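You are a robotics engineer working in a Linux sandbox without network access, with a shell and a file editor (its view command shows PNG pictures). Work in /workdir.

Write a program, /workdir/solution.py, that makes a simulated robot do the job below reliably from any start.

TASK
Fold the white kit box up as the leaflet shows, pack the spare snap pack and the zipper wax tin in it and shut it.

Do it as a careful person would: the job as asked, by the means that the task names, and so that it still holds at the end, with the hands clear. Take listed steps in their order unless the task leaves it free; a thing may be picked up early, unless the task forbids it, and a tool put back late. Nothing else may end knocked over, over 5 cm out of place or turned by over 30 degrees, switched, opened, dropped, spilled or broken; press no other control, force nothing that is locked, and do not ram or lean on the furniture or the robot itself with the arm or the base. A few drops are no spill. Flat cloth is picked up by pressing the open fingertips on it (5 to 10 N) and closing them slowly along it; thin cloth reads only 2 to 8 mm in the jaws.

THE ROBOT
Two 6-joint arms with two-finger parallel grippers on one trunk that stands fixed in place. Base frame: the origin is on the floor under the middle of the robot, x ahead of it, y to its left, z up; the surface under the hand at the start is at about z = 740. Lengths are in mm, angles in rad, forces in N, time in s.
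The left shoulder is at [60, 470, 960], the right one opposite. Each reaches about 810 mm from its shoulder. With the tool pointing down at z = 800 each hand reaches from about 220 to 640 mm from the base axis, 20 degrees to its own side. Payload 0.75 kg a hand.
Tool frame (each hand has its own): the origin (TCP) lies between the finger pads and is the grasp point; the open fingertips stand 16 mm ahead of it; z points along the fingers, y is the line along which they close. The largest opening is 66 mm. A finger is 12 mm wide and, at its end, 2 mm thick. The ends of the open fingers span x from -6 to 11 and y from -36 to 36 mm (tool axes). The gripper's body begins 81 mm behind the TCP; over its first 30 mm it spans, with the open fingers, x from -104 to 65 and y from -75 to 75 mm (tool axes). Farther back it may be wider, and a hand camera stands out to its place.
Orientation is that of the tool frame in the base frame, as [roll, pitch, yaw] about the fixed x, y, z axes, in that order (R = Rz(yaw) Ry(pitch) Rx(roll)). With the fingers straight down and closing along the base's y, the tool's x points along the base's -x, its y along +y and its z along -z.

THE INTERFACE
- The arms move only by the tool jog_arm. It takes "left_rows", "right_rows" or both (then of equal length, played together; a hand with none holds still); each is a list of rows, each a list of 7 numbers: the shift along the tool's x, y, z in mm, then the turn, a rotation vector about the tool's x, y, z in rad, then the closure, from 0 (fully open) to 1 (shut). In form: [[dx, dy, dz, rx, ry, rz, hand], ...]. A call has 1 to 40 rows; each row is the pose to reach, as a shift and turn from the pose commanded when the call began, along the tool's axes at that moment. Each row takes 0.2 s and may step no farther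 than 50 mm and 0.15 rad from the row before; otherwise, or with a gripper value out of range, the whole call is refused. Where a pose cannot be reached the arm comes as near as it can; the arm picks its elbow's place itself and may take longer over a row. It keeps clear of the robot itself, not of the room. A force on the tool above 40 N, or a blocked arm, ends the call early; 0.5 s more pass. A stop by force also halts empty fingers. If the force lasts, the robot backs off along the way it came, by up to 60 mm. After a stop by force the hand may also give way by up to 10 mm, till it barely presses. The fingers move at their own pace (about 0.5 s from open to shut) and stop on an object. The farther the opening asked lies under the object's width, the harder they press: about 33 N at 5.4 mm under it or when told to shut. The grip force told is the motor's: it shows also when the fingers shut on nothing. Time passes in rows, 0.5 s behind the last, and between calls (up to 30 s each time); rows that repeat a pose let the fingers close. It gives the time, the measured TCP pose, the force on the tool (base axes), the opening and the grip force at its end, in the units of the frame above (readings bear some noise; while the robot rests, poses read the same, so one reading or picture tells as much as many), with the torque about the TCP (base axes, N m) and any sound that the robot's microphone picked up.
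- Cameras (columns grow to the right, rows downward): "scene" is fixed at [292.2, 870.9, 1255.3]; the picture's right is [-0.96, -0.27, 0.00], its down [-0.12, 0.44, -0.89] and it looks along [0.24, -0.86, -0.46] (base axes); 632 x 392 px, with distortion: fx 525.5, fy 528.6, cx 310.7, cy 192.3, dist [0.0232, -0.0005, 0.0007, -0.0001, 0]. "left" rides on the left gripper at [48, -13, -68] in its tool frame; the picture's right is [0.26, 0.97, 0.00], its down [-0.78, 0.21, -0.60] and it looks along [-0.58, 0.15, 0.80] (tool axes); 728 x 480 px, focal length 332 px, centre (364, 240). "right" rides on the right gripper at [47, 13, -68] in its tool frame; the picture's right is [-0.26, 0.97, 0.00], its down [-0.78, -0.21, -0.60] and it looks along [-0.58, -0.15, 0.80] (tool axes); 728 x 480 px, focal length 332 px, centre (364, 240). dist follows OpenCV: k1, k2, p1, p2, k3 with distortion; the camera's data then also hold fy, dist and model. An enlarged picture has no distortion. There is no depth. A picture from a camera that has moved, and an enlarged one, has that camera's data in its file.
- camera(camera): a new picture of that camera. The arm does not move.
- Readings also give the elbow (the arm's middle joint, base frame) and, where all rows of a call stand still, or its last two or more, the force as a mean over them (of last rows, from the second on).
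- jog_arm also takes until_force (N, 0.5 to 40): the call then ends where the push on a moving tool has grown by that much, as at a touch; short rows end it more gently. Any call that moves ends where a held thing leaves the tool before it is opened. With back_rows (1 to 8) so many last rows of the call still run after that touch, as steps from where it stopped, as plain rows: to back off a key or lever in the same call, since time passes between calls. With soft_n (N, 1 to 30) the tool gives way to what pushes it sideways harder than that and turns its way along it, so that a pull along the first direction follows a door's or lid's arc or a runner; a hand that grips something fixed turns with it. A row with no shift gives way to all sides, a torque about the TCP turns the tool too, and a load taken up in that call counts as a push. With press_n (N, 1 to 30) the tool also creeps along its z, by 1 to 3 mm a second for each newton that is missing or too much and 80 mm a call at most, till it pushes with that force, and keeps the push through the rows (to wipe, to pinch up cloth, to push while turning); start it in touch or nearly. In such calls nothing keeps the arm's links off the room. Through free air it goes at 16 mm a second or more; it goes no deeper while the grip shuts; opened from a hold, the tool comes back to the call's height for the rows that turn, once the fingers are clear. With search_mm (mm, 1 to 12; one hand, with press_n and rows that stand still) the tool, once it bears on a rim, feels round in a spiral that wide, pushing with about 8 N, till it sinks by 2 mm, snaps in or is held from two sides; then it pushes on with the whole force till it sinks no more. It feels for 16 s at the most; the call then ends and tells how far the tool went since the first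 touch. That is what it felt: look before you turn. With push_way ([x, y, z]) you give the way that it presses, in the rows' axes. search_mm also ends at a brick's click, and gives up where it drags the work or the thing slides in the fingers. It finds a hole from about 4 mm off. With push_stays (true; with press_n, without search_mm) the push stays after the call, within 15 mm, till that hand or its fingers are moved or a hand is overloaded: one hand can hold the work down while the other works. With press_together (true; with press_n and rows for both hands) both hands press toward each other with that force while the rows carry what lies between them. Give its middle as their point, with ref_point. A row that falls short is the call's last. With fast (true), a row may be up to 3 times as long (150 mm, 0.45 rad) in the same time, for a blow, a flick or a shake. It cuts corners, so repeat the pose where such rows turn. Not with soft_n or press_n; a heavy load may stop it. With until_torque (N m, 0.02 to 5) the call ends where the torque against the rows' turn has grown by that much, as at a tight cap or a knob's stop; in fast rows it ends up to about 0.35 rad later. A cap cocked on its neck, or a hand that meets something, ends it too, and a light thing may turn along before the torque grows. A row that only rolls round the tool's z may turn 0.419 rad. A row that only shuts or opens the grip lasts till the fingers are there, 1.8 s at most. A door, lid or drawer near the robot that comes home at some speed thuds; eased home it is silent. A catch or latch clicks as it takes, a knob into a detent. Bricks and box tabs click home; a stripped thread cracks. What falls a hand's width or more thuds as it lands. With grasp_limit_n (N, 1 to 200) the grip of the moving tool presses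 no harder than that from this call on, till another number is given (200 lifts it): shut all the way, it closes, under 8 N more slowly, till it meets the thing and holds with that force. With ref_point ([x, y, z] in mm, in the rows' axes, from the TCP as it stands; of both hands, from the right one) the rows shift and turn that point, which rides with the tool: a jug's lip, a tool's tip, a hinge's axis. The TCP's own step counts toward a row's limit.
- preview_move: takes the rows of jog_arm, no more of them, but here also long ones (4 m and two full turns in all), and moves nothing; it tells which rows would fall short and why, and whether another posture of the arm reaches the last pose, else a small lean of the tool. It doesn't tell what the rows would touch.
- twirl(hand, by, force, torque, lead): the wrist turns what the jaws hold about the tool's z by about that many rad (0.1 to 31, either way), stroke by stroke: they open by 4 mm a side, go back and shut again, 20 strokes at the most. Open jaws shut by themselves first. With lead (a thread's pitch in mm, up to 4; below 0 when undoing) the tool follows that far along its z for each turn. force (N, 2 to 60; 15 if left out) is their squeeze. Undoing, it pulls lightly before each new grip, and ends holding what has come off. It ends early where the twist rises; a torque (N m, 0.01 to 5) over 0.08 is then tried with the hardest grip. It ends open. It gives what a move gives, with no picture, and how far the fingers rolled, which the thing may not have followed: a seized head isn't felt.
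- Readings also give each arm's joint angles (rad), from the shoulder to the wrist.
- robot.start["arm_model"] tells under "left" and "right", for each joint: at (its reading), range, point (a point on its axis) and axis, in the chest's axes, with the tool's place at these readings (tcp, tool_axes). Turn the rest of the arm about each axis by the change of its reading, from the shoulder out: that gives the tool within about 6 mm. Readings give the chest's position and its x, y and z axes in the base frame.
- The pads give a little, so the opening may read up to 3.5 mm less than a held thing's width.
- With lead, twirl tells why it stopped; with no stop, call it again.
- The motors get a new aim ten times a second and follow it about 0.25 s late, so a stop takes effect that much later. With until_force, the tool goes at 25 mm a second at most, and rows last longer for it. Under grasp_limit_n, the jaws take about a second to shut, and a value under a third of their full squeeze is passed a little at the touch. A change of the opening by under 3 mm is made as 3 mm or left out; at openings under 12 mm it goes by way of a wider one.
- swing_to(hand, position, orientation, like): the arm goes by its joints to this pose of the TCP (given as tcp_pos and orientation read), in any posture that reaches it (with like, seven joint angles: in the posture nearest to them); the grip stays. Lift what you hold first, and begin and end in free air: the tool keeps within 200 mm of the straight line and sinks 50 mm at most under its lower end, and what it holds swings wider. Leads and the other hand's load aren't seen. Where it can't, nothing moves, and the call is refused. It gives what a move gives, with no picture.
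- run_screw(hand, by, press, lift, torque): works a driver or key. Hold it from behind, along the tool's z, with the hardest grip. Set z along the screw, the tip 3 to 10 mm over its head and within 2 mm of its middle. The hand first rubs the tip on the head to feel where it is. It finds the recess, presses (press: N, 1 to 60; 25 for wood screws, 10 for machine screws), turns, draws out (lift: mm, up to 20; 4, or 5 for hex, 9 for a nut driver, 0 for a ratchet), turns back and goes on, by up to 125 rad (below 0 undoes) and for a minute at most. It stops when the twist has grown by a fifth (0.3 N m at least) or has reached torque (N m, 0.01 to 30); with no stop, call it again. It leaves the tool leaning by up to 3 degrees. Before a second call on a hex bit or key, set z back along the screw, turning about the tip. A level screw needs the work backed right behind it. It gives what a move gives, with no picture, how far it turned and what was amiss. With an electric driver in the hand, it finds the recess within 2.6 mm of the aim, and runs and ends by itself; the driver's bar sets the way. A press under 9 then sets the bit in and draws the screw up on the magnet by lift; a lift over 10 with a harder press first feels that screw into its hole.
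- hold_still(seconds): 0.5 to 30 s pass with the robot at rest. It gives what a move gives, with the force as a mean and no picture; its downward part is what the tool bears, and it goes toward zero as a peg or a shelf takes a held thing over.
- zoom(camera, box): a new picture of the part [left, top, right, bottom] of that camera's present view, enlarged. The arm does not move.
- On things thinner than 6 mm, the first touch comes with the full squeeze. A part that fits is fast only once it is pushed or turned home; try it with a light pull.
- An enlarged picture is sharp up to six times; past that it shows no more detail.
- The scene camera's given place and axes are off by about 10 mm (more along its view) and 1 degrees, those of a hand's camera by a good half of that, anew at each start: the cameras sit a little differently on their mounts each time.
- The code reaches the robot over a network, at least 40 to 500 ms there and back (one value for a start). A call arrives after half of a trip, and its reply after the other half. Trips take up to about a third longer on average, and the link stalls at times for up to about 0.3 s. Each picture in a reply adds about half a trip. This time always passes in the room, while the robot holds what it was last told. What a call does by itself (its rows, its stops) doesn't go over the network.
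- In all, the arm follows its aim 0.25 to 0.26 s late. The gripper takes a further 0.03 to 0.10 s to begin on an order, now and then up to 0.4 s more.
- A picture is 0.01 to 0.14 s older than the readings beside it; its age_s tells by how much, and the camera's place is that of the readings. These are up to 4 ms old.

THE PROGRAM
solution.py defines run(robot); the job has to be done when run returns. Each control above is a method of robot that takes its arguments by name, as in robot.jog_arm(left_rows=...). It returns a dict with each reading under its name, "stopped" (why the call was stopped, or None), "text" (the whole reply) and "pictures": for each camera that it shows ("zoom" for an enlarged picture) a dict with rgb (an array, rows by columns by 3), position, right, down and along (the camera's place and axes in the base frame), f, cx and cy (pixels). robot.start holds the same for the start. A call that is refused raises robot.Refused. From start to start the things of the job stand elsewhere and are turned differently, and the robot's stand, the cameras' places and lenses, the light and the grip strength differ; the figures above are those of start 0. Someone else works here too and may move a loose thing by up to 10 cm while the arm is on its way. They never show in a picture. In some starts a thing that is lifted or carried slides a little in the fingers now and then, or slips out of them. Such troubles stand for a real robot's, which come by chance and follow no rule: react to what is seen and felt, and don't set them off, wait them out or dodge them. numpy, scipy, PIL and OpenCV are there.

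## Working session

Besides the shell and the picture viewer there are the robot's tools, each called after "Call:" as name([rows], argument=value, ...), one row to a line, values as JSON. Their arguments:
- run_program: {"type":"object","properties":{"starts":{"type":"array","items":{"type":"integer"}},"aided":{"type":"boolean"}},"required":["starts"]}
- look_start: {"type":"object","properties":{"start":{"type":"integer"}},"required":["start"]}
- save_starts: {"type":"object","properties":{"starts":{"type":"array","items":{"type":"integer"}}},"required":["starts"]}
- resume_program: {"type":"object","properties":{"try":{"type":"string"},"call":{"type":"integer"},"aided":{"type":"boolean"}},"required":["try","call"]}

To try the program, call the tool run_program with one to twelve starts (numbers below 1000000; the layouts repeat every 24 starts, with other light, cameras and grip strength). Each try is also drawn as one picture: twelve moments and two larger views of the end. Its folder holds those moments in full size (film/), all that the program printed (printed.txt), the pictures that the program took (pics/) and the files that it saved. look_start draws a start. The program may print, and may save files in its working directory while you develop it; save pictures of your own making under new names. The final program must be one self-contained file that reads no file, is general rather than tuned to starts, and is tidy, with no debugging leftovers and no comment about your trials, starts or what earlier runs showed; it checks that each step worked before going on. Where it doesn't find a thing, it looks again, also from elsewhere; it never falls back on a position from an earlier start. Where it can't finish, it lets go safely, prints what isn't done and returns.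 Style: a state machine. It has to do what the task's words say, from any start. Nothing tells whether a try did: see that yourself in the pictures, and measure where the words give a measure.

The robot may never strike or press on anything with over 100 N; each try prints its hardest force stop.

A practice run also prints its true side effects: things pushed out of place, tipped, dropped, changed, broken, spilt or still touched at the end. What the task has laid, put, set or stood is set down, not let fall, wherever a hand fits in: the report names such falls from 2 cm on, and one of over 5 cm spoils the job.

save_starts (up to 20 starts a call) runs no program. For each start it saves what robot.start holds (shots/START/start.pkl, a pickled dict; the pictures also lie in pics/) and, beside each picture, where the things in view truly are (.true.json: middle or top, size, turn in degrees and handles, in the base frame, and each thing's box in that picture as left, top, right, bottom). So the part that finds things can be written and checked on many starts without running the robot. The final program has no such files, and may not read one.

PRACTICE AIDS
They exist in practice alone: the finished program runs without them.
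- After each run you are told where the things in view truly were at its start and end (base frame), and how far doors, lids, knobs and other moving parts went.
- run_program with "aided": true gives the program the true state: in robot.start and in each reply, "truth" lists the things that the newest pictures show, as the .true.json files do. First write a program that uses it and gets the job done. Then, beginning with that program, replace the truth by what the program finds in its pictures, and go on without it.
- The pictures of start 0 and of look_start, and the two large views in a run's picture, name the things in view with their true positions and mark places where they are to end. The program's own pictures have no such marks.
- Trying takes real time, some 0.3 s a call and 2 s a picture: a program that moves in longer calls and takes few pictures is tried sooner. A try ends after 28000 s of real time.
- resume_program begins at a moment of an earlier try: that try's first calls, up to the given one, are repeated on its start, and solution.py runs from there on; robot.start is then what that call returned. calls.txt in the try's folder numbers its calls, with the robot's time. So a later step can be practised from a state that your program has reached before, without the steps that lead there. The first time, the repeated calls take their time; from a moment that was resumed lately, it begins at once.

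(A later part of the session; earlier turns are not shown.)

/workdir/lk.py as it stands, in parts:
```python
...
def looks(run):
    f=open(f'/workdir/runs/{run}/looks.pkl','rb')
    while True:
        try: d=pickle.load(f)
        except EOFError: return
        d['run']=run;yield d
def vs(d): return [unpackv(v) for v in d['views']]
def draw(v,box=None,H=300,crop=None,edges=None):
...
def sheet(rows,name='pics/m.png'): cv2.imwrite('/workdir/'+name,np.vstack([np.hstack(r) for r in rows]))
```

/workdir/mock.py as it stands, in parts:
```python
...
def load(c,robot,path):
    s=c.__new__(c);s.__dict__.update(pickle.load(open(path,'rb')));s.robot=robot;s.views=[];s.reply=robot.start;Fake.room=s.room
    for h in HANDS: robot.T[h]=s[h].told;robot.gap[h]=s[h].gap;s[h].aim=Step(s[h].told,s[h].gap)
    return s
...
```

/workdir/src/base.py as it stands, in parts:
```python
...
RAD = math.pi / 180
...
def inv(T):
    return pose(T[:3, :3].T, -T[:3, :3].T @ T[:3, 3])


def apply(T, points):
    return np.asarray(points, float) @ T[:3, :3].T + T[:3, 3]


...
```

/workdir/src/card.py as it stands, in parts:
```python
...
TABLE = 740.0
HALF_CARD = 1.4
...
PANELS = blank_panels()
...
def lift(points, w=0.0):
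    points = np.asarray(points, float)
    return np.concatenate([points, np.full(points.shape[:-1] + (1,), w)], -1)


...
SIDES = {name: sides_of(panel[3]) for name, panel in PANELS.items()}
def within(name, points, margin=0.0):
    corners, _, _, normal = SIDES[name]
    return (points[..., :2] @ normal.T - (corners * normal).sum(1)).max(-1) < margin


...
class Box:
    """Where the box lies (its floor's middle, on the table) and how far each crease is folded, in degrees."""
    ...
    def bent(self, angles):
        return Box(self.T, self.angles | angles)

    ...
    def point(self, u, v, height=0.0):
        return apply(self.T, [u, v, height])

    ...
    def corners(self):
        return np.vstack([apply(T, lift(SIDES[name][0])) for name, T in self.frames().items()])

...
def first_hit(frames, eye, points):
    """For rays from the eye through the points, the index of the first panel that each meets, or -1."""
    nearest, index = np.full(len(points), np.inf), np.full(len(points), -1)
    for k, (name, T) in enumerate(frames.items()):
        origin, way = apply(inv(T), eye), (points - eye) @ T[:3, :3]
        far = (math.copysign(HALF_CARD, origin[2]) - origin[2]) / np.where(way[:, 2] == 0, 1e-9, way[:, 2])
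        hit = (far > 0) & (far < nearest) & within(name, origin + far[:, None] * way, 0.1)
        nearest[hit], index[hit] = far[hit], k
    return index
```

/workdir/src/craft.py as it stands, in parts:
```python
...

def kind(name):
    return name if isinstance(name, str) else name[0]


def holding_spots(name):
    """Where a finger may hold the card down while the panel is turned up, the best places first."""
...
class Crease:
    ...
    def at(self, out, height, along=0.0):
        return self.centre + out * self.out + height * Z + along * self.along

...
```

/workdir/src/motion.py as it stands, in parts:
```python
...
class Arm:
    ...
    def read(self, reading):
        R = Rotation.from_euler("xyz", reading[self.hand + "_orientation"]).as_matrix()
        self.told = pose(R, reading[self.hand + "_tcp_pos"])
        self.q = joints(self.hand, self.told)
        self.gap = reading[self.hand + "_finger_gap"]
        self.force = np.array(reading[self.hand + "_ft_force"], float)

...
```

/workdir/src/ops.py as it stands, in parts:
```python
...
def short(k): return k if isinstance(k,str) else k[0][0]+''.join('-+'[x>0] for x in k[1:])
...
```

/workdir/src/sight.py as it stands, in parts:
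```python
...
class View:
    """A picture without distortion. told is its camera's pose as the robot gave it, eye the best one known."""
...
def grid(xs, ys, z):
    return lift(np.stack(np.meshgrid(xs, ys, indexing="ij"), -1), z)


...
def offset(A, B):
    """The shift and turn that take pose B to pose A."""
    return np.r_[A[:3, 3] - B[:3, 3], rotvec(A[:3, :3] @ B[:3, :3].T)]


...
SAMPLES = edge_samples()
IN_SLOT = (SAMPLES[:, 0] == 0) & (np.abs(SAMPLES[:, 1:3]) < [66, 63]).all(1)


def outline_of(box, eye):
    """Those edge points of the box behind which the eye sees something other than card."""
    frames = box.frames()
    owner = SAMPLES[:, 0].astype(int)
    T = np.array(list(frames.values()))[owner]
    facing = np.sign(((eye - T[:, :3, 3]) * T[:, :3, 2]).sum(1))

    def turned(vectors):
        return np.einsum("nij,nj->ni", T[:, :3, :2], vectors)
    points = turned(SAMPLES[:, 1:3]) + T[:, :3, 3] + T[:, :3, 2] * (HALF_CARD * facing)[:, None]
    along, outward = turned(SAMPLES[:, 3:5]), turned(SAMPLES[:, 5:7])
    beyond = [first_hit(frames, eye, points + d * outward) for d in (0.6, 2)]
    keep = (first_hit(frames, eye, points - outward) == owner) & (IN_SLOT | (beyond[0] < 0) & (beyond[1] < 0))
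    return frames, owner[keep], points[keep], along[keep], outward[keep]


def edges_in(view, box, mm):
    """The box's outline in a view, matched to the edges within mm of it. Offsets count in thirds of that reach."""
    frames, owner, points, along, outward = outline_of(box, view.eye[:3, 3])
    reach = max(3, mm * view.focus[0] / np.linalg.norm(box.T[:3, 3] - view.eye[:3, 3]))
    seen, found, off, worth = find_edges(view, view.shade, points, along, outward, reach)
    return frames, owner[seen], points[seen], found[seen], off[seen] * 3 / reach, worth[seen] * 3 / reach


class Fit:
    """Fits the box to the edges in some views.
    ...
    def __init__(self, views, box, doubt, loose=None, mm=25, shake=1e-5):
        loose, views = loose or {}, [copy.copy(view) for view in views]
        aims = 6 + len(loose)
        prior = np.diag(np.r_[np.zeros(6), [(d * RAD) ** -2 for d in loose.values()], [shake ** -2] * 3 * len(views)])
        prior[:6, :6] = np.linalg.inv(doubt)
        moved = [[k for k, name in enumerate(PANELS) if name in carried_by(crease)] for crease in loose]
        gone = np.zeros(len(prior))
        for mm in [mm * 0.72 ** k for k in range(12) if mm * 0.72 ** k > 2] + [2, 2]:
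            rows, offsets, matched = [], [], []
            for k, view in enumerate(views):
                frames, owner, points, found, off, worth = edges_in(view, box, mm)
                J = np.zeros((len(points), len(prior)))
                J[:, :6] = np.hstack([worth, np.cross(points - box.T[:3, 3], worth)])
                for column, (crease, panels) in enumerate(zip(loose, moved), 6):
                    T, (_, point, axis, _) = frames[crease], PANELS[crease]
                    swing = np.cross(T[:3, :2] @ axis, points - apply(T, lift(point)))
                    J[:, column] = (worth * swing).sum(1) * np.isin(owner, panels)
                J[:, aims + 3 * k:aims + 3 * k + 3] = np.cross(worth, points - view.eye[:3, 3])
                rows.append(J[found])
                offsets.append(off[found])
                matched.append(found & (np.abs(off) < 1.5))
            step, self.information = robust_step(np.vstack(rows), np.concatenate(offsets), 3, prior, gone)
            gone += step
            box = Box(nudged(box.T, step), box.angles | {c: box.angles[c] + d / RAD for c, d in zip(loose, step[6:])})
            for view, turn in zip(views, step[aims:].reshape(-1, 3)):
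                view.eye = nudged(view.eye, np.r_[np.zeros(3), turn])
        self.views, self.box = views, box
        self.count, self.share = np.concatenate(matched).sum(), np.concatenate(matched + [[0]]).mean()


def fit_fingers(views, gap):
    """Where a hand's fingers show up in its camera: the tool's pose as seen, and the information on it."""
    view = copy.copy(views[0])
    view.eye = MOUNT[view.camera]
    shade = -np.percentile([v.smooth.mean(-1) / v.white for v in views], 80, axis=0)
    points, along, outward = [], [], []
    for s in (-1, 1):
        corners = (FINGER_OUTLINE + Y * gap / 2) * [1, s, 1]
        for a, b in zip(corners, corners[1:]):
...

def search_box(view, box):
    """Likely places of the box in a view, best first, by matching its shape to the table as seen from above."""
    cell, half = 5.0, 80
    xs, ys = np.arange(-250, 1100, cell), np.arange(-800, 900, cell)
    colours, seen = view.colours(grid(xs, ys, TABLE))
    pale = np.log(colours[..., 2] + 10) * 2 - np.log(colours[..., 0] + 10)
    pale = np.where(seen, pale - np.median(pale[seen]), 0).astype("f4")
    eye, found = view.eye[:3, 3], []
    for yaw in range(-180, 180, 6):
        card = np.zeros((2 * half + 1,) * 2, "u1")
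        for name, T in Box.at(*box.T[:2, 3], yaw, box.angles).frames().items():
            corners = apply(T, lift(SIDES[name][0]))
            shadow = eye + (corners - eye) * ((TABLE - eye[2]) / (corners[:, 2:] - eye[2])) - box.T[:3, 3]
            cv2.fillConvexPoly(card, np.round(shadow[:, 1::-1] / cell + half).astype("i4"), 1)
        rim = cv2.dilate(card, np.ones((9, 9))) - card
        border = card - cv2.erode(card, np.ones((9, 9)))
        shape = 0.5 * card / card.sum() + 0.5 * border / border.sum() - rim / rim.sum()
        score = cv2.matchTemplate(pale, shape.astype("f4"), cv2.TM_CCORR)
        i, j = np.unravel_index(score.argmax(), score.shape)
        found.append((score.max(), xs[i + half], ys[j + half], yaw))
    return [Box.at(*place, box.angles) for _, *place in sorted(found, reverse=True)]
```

View /workdir/pics/m.png

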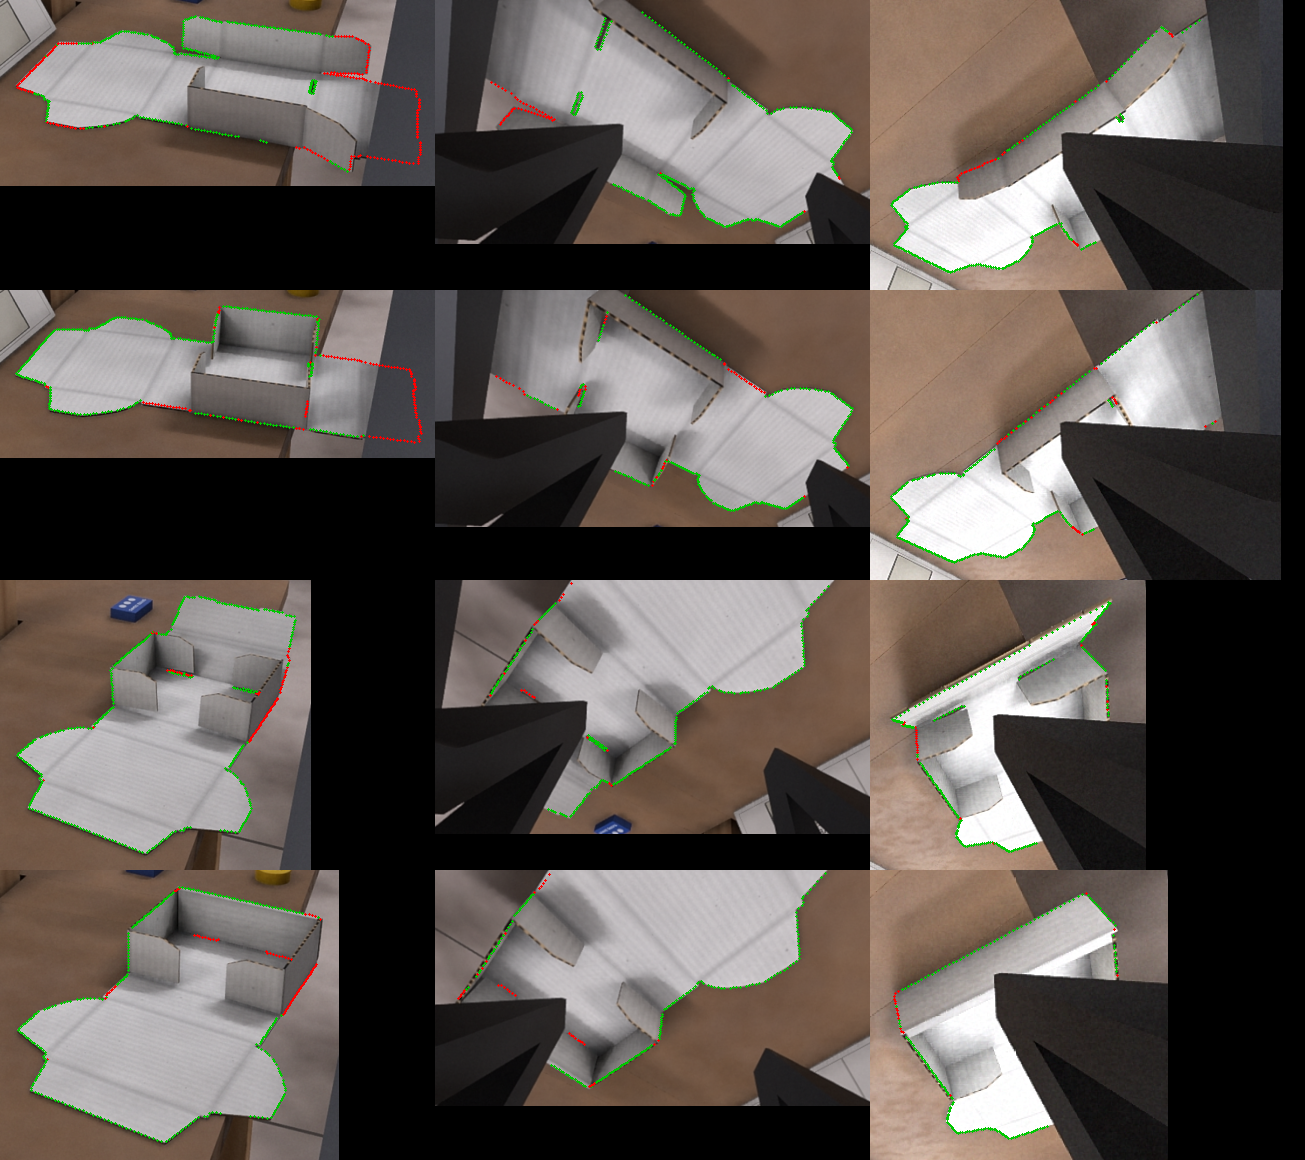

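```bash
cd /workdir; cp -r src keep/src_059; python - <<'E'
s=open('src/card.py').read()
s=s.replace('''    """For rays from the eye through the points, the index of the first panel that each meets, or -1."""''','''    """For rays from the eye through the points: the index of the first panel met, or -1, and how far beyond the point."""''')
s=s.replace("    return index\n","    return index, (nearest - 1) * np.linalg.norm(points - eye, axis=1)\n")
open('src/card.py','w').write(s)
s=open('src/sight.py').read()
a=s.index('IN_SLOT =');b=s.index('def edges_in(')
s=s[:a]+'''IN_SLOT = (SAMPLES[:, 0] == 0) & (np.abs(SAMPLES[:, 1:3]) < [66, 63]).all(1)
CUT = ~np.any([within(name, SAMPLES[:, 1:3] + 0.5 * SAMPLES[:, 5:7]) for name in PANELS], 0)


def outline_of(box, eye):
    """Edge points of the box where the eye should see white card end: at the background, or at a brown cut edge."""
    frames = box.frames()
    owner = SAMPLES[:, 0].astype(int)
    T = np.array(list(frames.values()))[owner]
    middle, along, outward = (np.einsum("nij,nj->ni", T[:, :3, :2], SAMPLES[:, k:k + 2]) for k in (1, 3, 5))
    middle += T[:, :3, 3]
    sight = (eye - middle) / np.linalg.norm(eye - middle, axis=1)[:, None]
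    front = T[:, :3, 2] * np.sign((sight * T[:, :3, 2]).sum(1))[:, None]
    near, far = middle + HALF_CARD * front, middle - HALF_CARD * front
    index, beyond = first_hit(frames, eye, np.vstack([near - outward, near + 0.6 * outward, near + 2 * outward, far - front]))
    (inside, next_to, outside, behind), beyond = index.reshape(4, -1), beyond.reshape(4, -1)
    brown = CUT & ((sight * outward).sum(1) > 0.45) & (beyond[1] > 0)
    first = (inside == owner) & (IN_SLOT | brown | (next_to < 0) & (outside < 0))
    second = brown & (behind >= 0) & (beyond[3] > 4)
    return (frames, np.r_[owner[first], owner[second]], np.vstack([near[first], far[second]]),
            np.vstack([along[first], along[second]]), np.vstack([outward[first], front[second]]))


'''+s[b:]
s=s.replace('''        self.count, self.share = np.concatenate(matched).sum(), np.concatenate(matched + [[0]]).mean()
''','''        self.count, self.share = np.concatenate(matched).sum(), np.concatenate(matched + [[0]]).mean()


def agreement(views, box):
    """The edge points that are seen where the box should have them, less a share of those that are not."""
    score = 0.0
    for view in views:
        _, _, _, found, off, _ = edges_in(view, box, 3)
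        score += (1.4 * found * np.exp(-0.5 * (off / 1.5) ** 2) - 0.4).sum()
    return score
''')
s+='''

# The angles that each kind of crease can come to rest at.
RANGES = {"side": (0, 110), "ear": (-45, 120), "front": (0, 92), "top": (0, 100), "inner": (0, 105), "wing": (0, 125),
          "flap": (0, 115), "back": (0, 92), "lid": (0, 100)}
ON_TABLE = np.diag([20, 20, 0.3, 0.002, 0.002, 0.1]) ** 2


def kind(name):
    return name if isinstance(name, str) else name[0]


def track(views, box, creases, mm=20):
    """Fits the box near its given place, trying the given creases at all their angles."""
    fit = Fit(views, box, ON_TABLE, mm=mm, shake=0.003)
    for _ in range(3 if creases else 0):
        box = before = fit.box
        for crease in creases:
            angles = [box.angles[crease], *np.arange(*RANGES[kind(crease)], 4.0)]
            box = max((box.bent({crease: angle}) for angle in angles), key=lambda box: agreement(fit.views, box))
        fit = Fit(views, box, ON_TABLE, dict.fromkeys(creases, 3), 5, 0.003)
        if all(abs(box.angles[crease] - before.angles[crease]) < 12 for crease in creases):
            break
    return fit
'''
open('src/sight.py','w').write(s)
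s=open('src/craft.py').read()
s=s.replace('''def kind(name):
    return name if isinstance(name, str) else name[0]


''','')
open('src/craft.py','w').write(s)
E
cat > t16.py <<'E'
from lk import *
import multiprocessing as mp
def one(d):
    V=vs(d);cr=tuple(d['creases']);b=d['before']
    if cr and kind(cr[0])=='side':
        s=cr[0][1];cr+=(('ear',s,1),('ear',s,-1));b=b.bent({c:-18 for c in cr[1:]})
    t=time.time();f=track(V,b,cr);e=offset(f.box.T,d['box'].T)[[0,1,5]]/[1,1,RAD]
    return f"{d['run'][4:]} {d['n']} share {f.share:.2f} n {f.count} d {e} "+' '.join(f"{short(c)} {f.box.angles[c]:.0f}/{d['true'].get(c,np.nan):.0f}" for c in cr)+f' {time.time()-t:.1f}s'
if __name__=='__main__':
    L=[d for r in sys.argv[1:] for d in looks(r) if d['creases']and not('lid' in d['creases'] and r.startswith('058'))]
    with mp.Pool(2) as p:
        for l in p.imap(one,L): print(l)
E
time python t16.py 058_start5 058_start1 059_start5
```

```text
start5 87 share 0.80 n 1147 d [-0.4  0.7 -0.1] s- 89/90 e-+ -27/-28 e-- -26/-28 4.0s
start5 128 share 0.76 n 1118 d [-0.2  0.4  0. ] s+ 86/86 e++ -14/-15 e+- -13/-15 4.3s
start5 153 share 0.67 n 953 d [-0.2  0.1  0.1] e-+ 93/93 1.8s
start5 180 share 0.78 n 1128 d [-1.3  0.   0. ] e-- 94/94 1.8s
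start5 205 share 0.74 n 1053 d [-0.8 -0.   0. ] e++ 93/92 1.8s
start5 229 share 0.81 n 1155 d [-0.3  0.6 -0. ] e+- 93/93 1.9s
start5 269 share 0.79 n 929 d [ 0.   0.3 -0.1] front 47/45 1.2s
start5 295 share 0.61 n 572 d [ 1.9 -0.7  0.3] front 89/90 top 67/80 inner 64/99 5.4s
start5 306 share 0.78 n 715 d [ 0.1  0.2 -0.1] front 88/90 top 66/89 inner 67/90 5.5s
start5 341 share 0.74 n 962 d [ 0.6 -0.1 -0.1] w- 97/98 1.5s
start5 365 share 0.76 n 1022 d [-0.2  0.4  0.1] w+ 96/96 1.5s
start5 405 share 0.75 n 773 d [-0.4 -0.  -0.1] flap 63/61 1.4s
start5 429 share 0.71 n 602 d [-1.   1.6 -0.2] back 39/39 2.1s
start1 142 share 0.81 n 1133 d [0.  0.1 0. ] s- 88/88 e-+ -20/-21 e-- -19/-21 4.1s
start1 168 share 0.75 n 1097 d [-0.1  0.5 -0. ] s+ 87/87 e++ -14/-14 e+- -13/-14 4.1s
start1 193 share 0.66 n 942 d [-0.2 -0.4  0. ] e-+ 94/93 1.8s
start1 220 share 0.76 n 1108 d [-1.6  0.3  0. ] e-- 90/90 1.9s
start1 246 share 0.73 n 1061 d [-1.7 -0.9  0.2] e++ 93/92 2.0s
start1 273 share 0.78 n 1127 d [-0.9  0.4 -0. ] e+- 90/90 1.8s
start1 314 share 0.83 n 916 d [-0.1 -0.3 -0. ] front 45/44 1.3s
start1 344 share 0.61 n 577 d [-0.1  0.1 -0. ] front 90/90 top 76/79 inner 56/100 6.1s
start1 357 share 0.76 n 699 d [ 0.   0.2 -0. ] front 88/90 top 71/84 inner 60/96 5.6s
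start1 399 share 0.76 n 932 d [ 1.  -0.4 -0.1] w- 97/98 1.6s
start1 425 share 0.77 n 978 d [0.7 0.  0.1] w+ 97/98 1.7s
start1 466 share 0.80 n 795 d [-0.1 -0.  -0. ] flap 64/61 1.5s
start1 492 share 0.71 n 583 d [-0.5  0.6  0. ] back 39/39 2.7s
start5 495 share 0.71 n 256 d [ 0.8 -0.8  0.1] lid 57/56 flap 87/58 4.3s
start5 506 share 0.73 n 250 d [-1.2  1.1 -0.2] lid 75/76 flap 108/97 4.3s
start5 521 share 0.72 n 430 d [-0.6 -0.5 -0. ] back 89/88 lid 92/95 2.1s
real	0m42.736s
user	1m21.022s
sys	0m0.315s
```

```bash
cd /workdir; python - <<'E'
from lk import *
L=list(looks('058_start5'));M=list(looks('059_start5'))
rows=[[draw(v,d['box'],290,d['box'].corners() if d['run'][:3]=='059' else np.vstack([d['box'].point(u,v_,z) for u in(-90,90) for v_ in(-80,70) for z in (0,60)])) for v in vs(d)] for d in (L[12],M[0],M[1],M[2])]
sheet(rows)
E
```

```text
(no output)
```

View /workdir/pics/m.png

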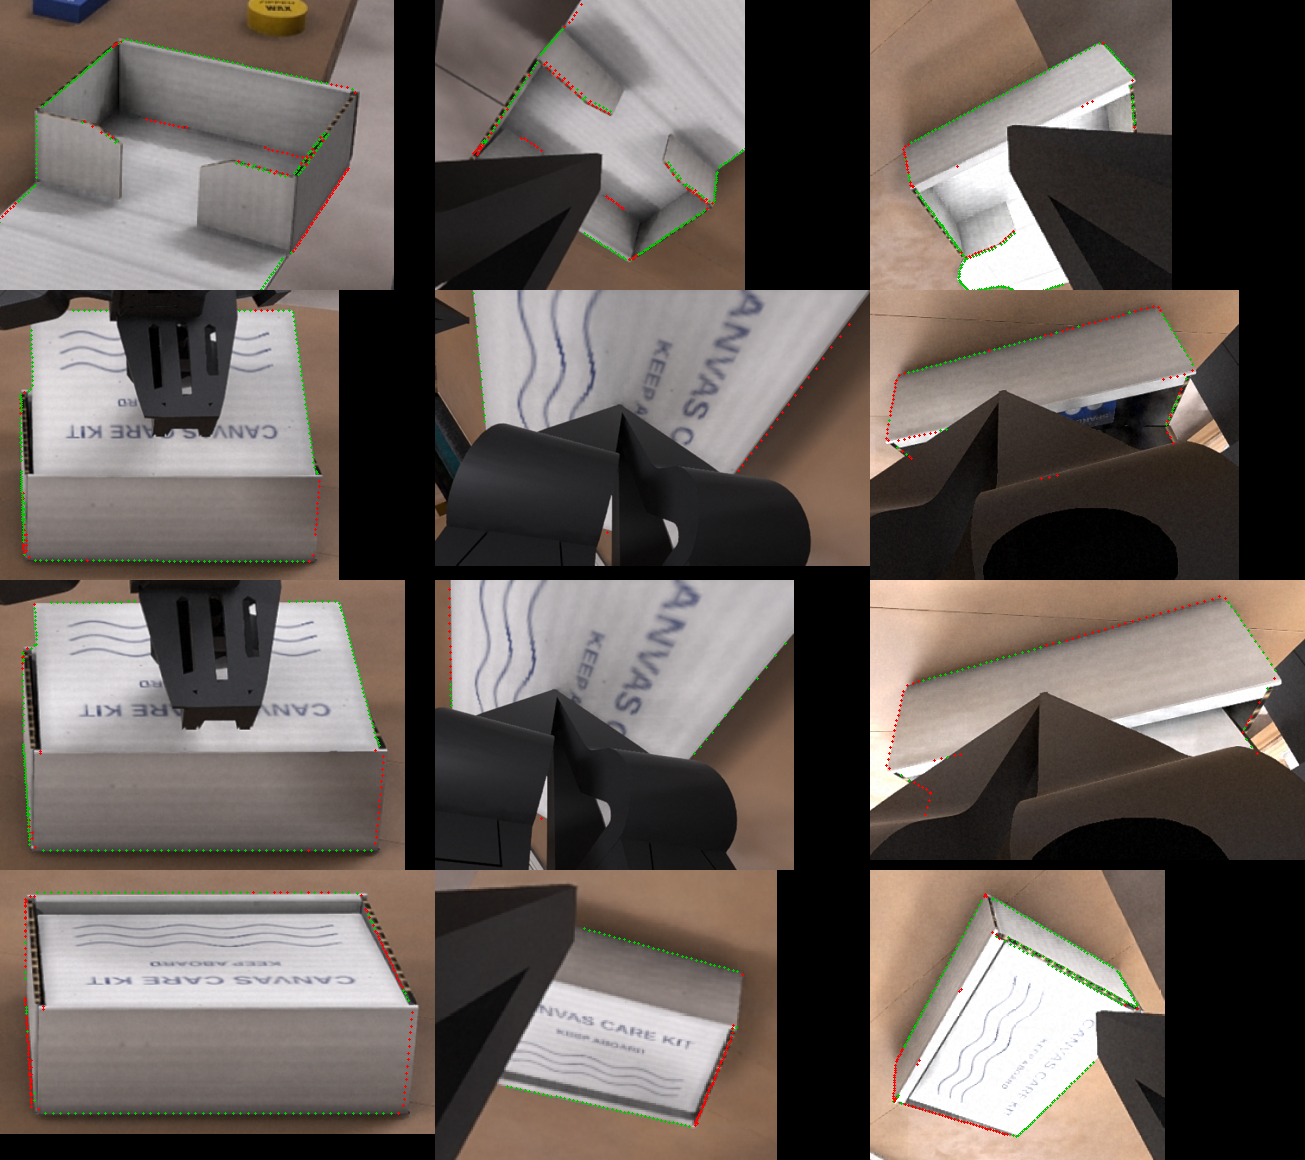

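```bash
cd /workdir; for r in runs/058_start{15,0,1,2,3,5}; do echo $r; grep "^  ~" $r/printed.txt | awk '$2<415' | cut -c1-120;  grep -A12 -m1 "#slide" $r/printed.txt | grep "^look\|slide" | sed 's/tilt.*//' | cut -c1-110; done; ls runs/058_start5/pics | sed -n 1,60p | tr '\n' ' '
```

```text
runs/058_start15
#slide [313.9  50. ] -91
look #49 t=100  fit 0.92 moved [ 40.9 -54.7  32.1] 
look #75 t=151 s-=90 e--=-30 e-+=-30 fit 0.85 moved [-0.5 -4.  -0.3] 
look #91 t=173 s-=89 e--=-30 e-+=-30 fit 0.84 moved [ 0.  -2.5  0.4] 
look #117 t=227 s-=89 e--=-30 e-+=-30 s+=84 e+-=-7 e++=-7 fit 0.79 moved [7.6 7.5 4.7] 
runs/058_start0
#slide [364.  50.] -90
look #47 t=91  fit 0.93 moved [ 49.2 -68.2  29.5] 
look #71 t=144 s-=87 e--=-16 e-+=-16 fit 0.84 moved [ 0.3 -4.3 -1.3] 
look #86 t=164 s-=87 e--=-16 e-+=-16 fit 0.88 moved [ 0.7 -2.7 -0.1] 
look #110 t=219 s-=86 e--=-16 e-+=-16 s+=84 e+-=-5 e++=-5 fit 0.84 moved [15.1 11.8  8.2] 
runs/058_start1
#slide [303.3  49.8] -89
look #48 t=108  fit 0.87 moved [ 20.  -51.5  22.3] 
#slide [303.3  49.8] -89
look #62 t=129  fit 0.85 moved [  4.6 -14.8   6. ] 
#slide [303.3  49.8] -89
look #76 t=148  fit 0.86 moved [ 2.6 -6.2  2.9] 
#slide [303.3  49.8] -89
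look #90 t=172  fit 0.87 moved [-1.6 -2.5  0.5] 
#slide [303.3  49.8] -89
look #104 t=193  fit 0.87 moved [-1.4 -1.7  0.3] 
#slide [303.3  49.8] -89
look #118 t=214  fit 0.88 moved [-0.7 -0.2 -0.2] 
runs/058_start2
#slide [305.7  50. ] -90
look #46 t=98  fit 0.96 moved [ 58. -27.  21.] 
#slide [305.7  50. ] -90
look #61 t=120  fit 0.89 moved [ 15.4 -46.5  22.6] 
#slide [305.7  50. ] -90
look #75 t=140  fit 0.90 moved [  5.9 -16.    6.5] 
#slide [305.7  50. ] -90
look #89 t=157  fit 0.90 moved [ 4.6 -9.5  3.6] 
look #113 t=204 s-=83 e--=-1 e-+=-1 fit 0.89 moved [  9.5 -13.9  -9.5] 
runs/058_start3
#slide [316.2  50. ] -89
look #49 t=116  fit 0.96 moved [ 68.2 -89.9  36.7] 
look #73 t=168 s-=86 e--=-14 e-+=-14 fit 0.90 moved [ 3.9 -7.8 -0.3] 
look #85 t=190 s-=87 e--=-14 e-+=-14 fit 0.85 moved [-1.3  1.   0.1] 
look #110 t=247 s-=86 e--=-14 e-+=-14 s+=86 e+-=-13 e++=-13 fit 0.81 moved [ 8.1 11.4  5.8] 
runs/058_start5
  ~ 42 zipper wax tin [332.0, -231.0, 749.0] -> [312.0, -257.0, 749.0] tilt 0
#slide [314.8  50. ] -89
look #50 t=108  fit 0.95 moved [ 67.  -94.9  44.9] 
#slide [314.8  50. ] -89
look #64 t=127  fit 0.90 moved [ 19.4 -44.   13.9] 
look #87 t=170 s-=90 e--=-28 e-+=-28 fit 0.82 moved [ 1.5 -3.7 -0.6] 
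000_left.json 000_left.png 000_right.json 000_right.png 000_scene.json 000_scene.png 001_scene.json 001_scene.png 005_zoom.json 005_zoom.png 007_left.json 007_left.png 011_left.json 011_left.png 014_left.json 014_left.png 018_left.json 018_left.png 024_right.json 024_right.png 026_right.json 026_right.png 029_right.json 029_right.png 032_right.json 032_right.png 037_zoom.json 037_zoom.png 038_scene.json 038_scene.png 039_left.json 039_left.png 040_right.json 040_right.png 041_zoom.json 041_zoom.png 042_left.json 042_left.png 043_right.json 043_right.png 044_scene.json 044_scene.png 057_zoom.json 057_zoom.png 059_left.json 059_left.png 060_right.json 060_right.png 061_scene.json 061_scene.png 062_scene.json 062_scene.png 074_zoom.json 074_zoom.png 075_left.json 075_left.png 076_right.json 076_right.png 077_scene.json 077_scene.png 
```

```bash
cd /workdir; cat runs/058_start5/pics/044_scene.json | head -c 700; echo; sed -n 1,30p src/dev.py | grep -n "def extra" -A12; python - <<'E'
s=open('/workdir/src/sight.py').read()
s=s.replace("(IN_SLOT | brown | (next_to < 0) & (outside < 0))","(IN_SLOT & (box.angles[\"top\"] < 45) | brown | (next_to < 0) & (outside < 0))")
a=s.index('def search_box(');b=s.index('# The angles that each kind')
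s=s[:a]+'''def search_box(view, box, reach):
    """Likely places of the box within reach of its given one, best first, by matching its shape as seen on the table."""
    cell, half = 5.0, 80
    xs, ys = (middle + np.arange(-reach - half * cell, reach + half * cell + 1, cell) for middle in box.T[:2, 3])
    colours, seen = view.colours(grid(xs, ys, TABLE))
    seen &= colours.max(-1) > 0.2 * view.white
    pale = np.log(colours[..., 2] + 10) * 2 - np.log(colours[..., 0] + 10)
    wood = seen & (colours[..., 0] > 1.25 * colours[..., 2])
    pale = np.where(seen, (pale - np.median(pale[wood if wood.any() else seen])).clip(0, 0.9), 0.4).astype("f4")
    eye, found = view.eye[:3, 3], []
    for yaw in range(-180, 180, 6):
        card = np.zeros((2 * half + 1,) * 2, "u1")
        for name, T in Box.at(*box.T[:2, 3], yaw, box.angles).frames().items():
            corners = apply(T, lift(SIDES[name][0]))
            shadow = eye + (corners - eye) * ((TABLE - eye[2]) / (corners[:, 2:] - eye[2])) - box.T[:3, 3]
            cv2.fillConvexPoly(card, np.round(shadow[:, 1::-1] / cell + half).astype("i4"), 1)
        rim = cv2.dilate(card, np.ones((9, 9))) - card
        border = card - cv2.erode(card, np.ones((9, 9)))
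        shape = 0.5 * card / card.sum() + 0.5 * border / border.sum() - rim / rim.sum()
        score = cv2.matchTemplate(pale, shape.astype("f4"), cv2.TM_CCORR)
        i, j = np.unravel_index(score.argmax(), score.shape)
        found.append((score.max(), xs[i + half], ys[j + half], yaw))
    peaks = [b for a, b, c in zip(found[-1:] + found, found, found[1:] + found) if b[0] >= max(a[0], c[0])]
    return [Box.at(*place, box.angles) for _, *place in sorted(peaks, reverse=True)]


'''+s[b:]
s+='''

def recover_box(views, box):
    """The best fit of a box that is not where it was thought to be."""
    guesses = [guess for view in views for guess in search_box(view, box, 200)[:4]]
    fits = [Fit(views, guess, ON_TABLE * 4, mm=30, shake=0.003) for guess in guesses]
    return max(fits, key=lambda fit: fit.count * fit.share)
'''
open('/workdir/src/sight.py','w').write(s)
E
cat >> lk.py <<'E'
import json
def scene_of(d,V):
    """the full scene picture taken right after the look"""
    fs=sorted(glob.glob(f"/workdir/runs/{d['run']}/pics/*_[rs]*.png"));h=V[2].rgb
    if not hasattr(scene_of,'c'): scene_of.c={}
    if d['run'] not in scene_of.c: scene_of.c[d['run']]={f:int(cv2.imread(f)[::7,::7].sum()) for f in fs if 'right' in f}
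    k=int(h[::7,::7].sum());f=[f for f,x in scene_of.c[d['run']].items() if x==k][0];f=fs[fs.index(f)+1];assert 'scene' in f
    j=json.load(open(f[:-4]+'.json'));j['rgb']=cv2.imread(f)[...,::-1];v=View(j,'scene');v.eye=V[0].eye@inv(V[0].told)@v.told;return v
E
cat > t17.py <<'E'
from lk import *
import multiprocessing as mp
def one(d):
    V=vs(d);V[0]=scene_of(d,V);r=np.random.default_rng(d['n']);a=r.uniform(0,6.28);b=d['box']
    b=Box.at(*(b.T[:2,3]+r.uniform(40,110)*np.array([math.cos(a),math.sin(a)])),b.yaw+r.uniform(-40,40),b.angles)
    f0=Fit(V,b,ON_TABLE,mm=20,shake=.003)
    t=time.time();f=recover_box(V,b);e=offset(f.box.T,d['box'].T)[[0,1,5]]/[1,1,RAD]
    return f"{d['n']}:{f0.share:.2f}>{f.share:.2f}"+(f' BAD{e}' if np.abs(e).max()>4 else '')+f'({time.time()-t:.0f}s)'
if __name__=='__main__':
  for r in sys.argv[1:]:
    L=[d for d in looks(r) if not('lid' in d['creases'] and r.startswith('058'))][:23:2]
    with mp.Pool(2) as p: print(r,*p.imap(one,L))
E
time python t17.py 058_start5 058_start1 058_start2 059_start5
```

```text
{"position": [157.8, 828.5, 1188.2], "right": [-0.9224, -0.3863, 0.0], "down": [-0.1437, 0.3431, -0.9283], "along": [0.3586, -0.8562, -0.3719], "f": 525.5, "cx": 310.7, "cy": 192.3, "fy": 528.6, "dist": [0.0232, -0.0005, 0.0007, -0.0001, 0], "model": "radial", "age_s": 0.035}
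058_start5 35:0.04>0.99(4s) 64:0.05>0.90(5s) 102:0.05>0.80(5s) 153:0.04>0.77(5s) 205:0.08>0.78(5s) 245:0.08>0.80(5s) 295:0.05>0.81(4s) 319:0.07>0.75(5s) 365:0.11>0.75(4s) 405:0.06>0.76(5s) 453:0.03>0.63(4s)
058_start1 33:0.03>0.97(4s) 62:0.08>0.83(4s) 90:0.10>0.85(4s) 118:0.03>0.85(4s) 168:0.06>0.73(5s) 220:0.06>0.75(5s) 273:0.05>0.78(5s) 314:0.04>0.82(5s) 357:0.07>0.85(4s) 399:0.07>0.79(4s) 440:0.12>0.83(4s) 492:0.07>0.64(4s)
058_start2 33:0.04>0.99(4s) 61:0.05>0.89(4s) 89:0.06>0.88(5s) 139:0.07>0.79(5s) 193:0.12>0.80(5s) 244:0.05>0.82(5s) 285:0.06>0.83(5s) 340:0.07>0.85(5s) 369:0.10>0.76(5s) 418:0.04>0.74(5s) 458:0.06>0.80(4s) 507:0.07>0.65(5s)
059_start5 495:0.05>0.59(4s) 521:0.23>0.68 BAD[  -1.    -0.4 -180. ](4s)
real	1m35.602s
user	3m3.383s
sys	0m0.818s
```

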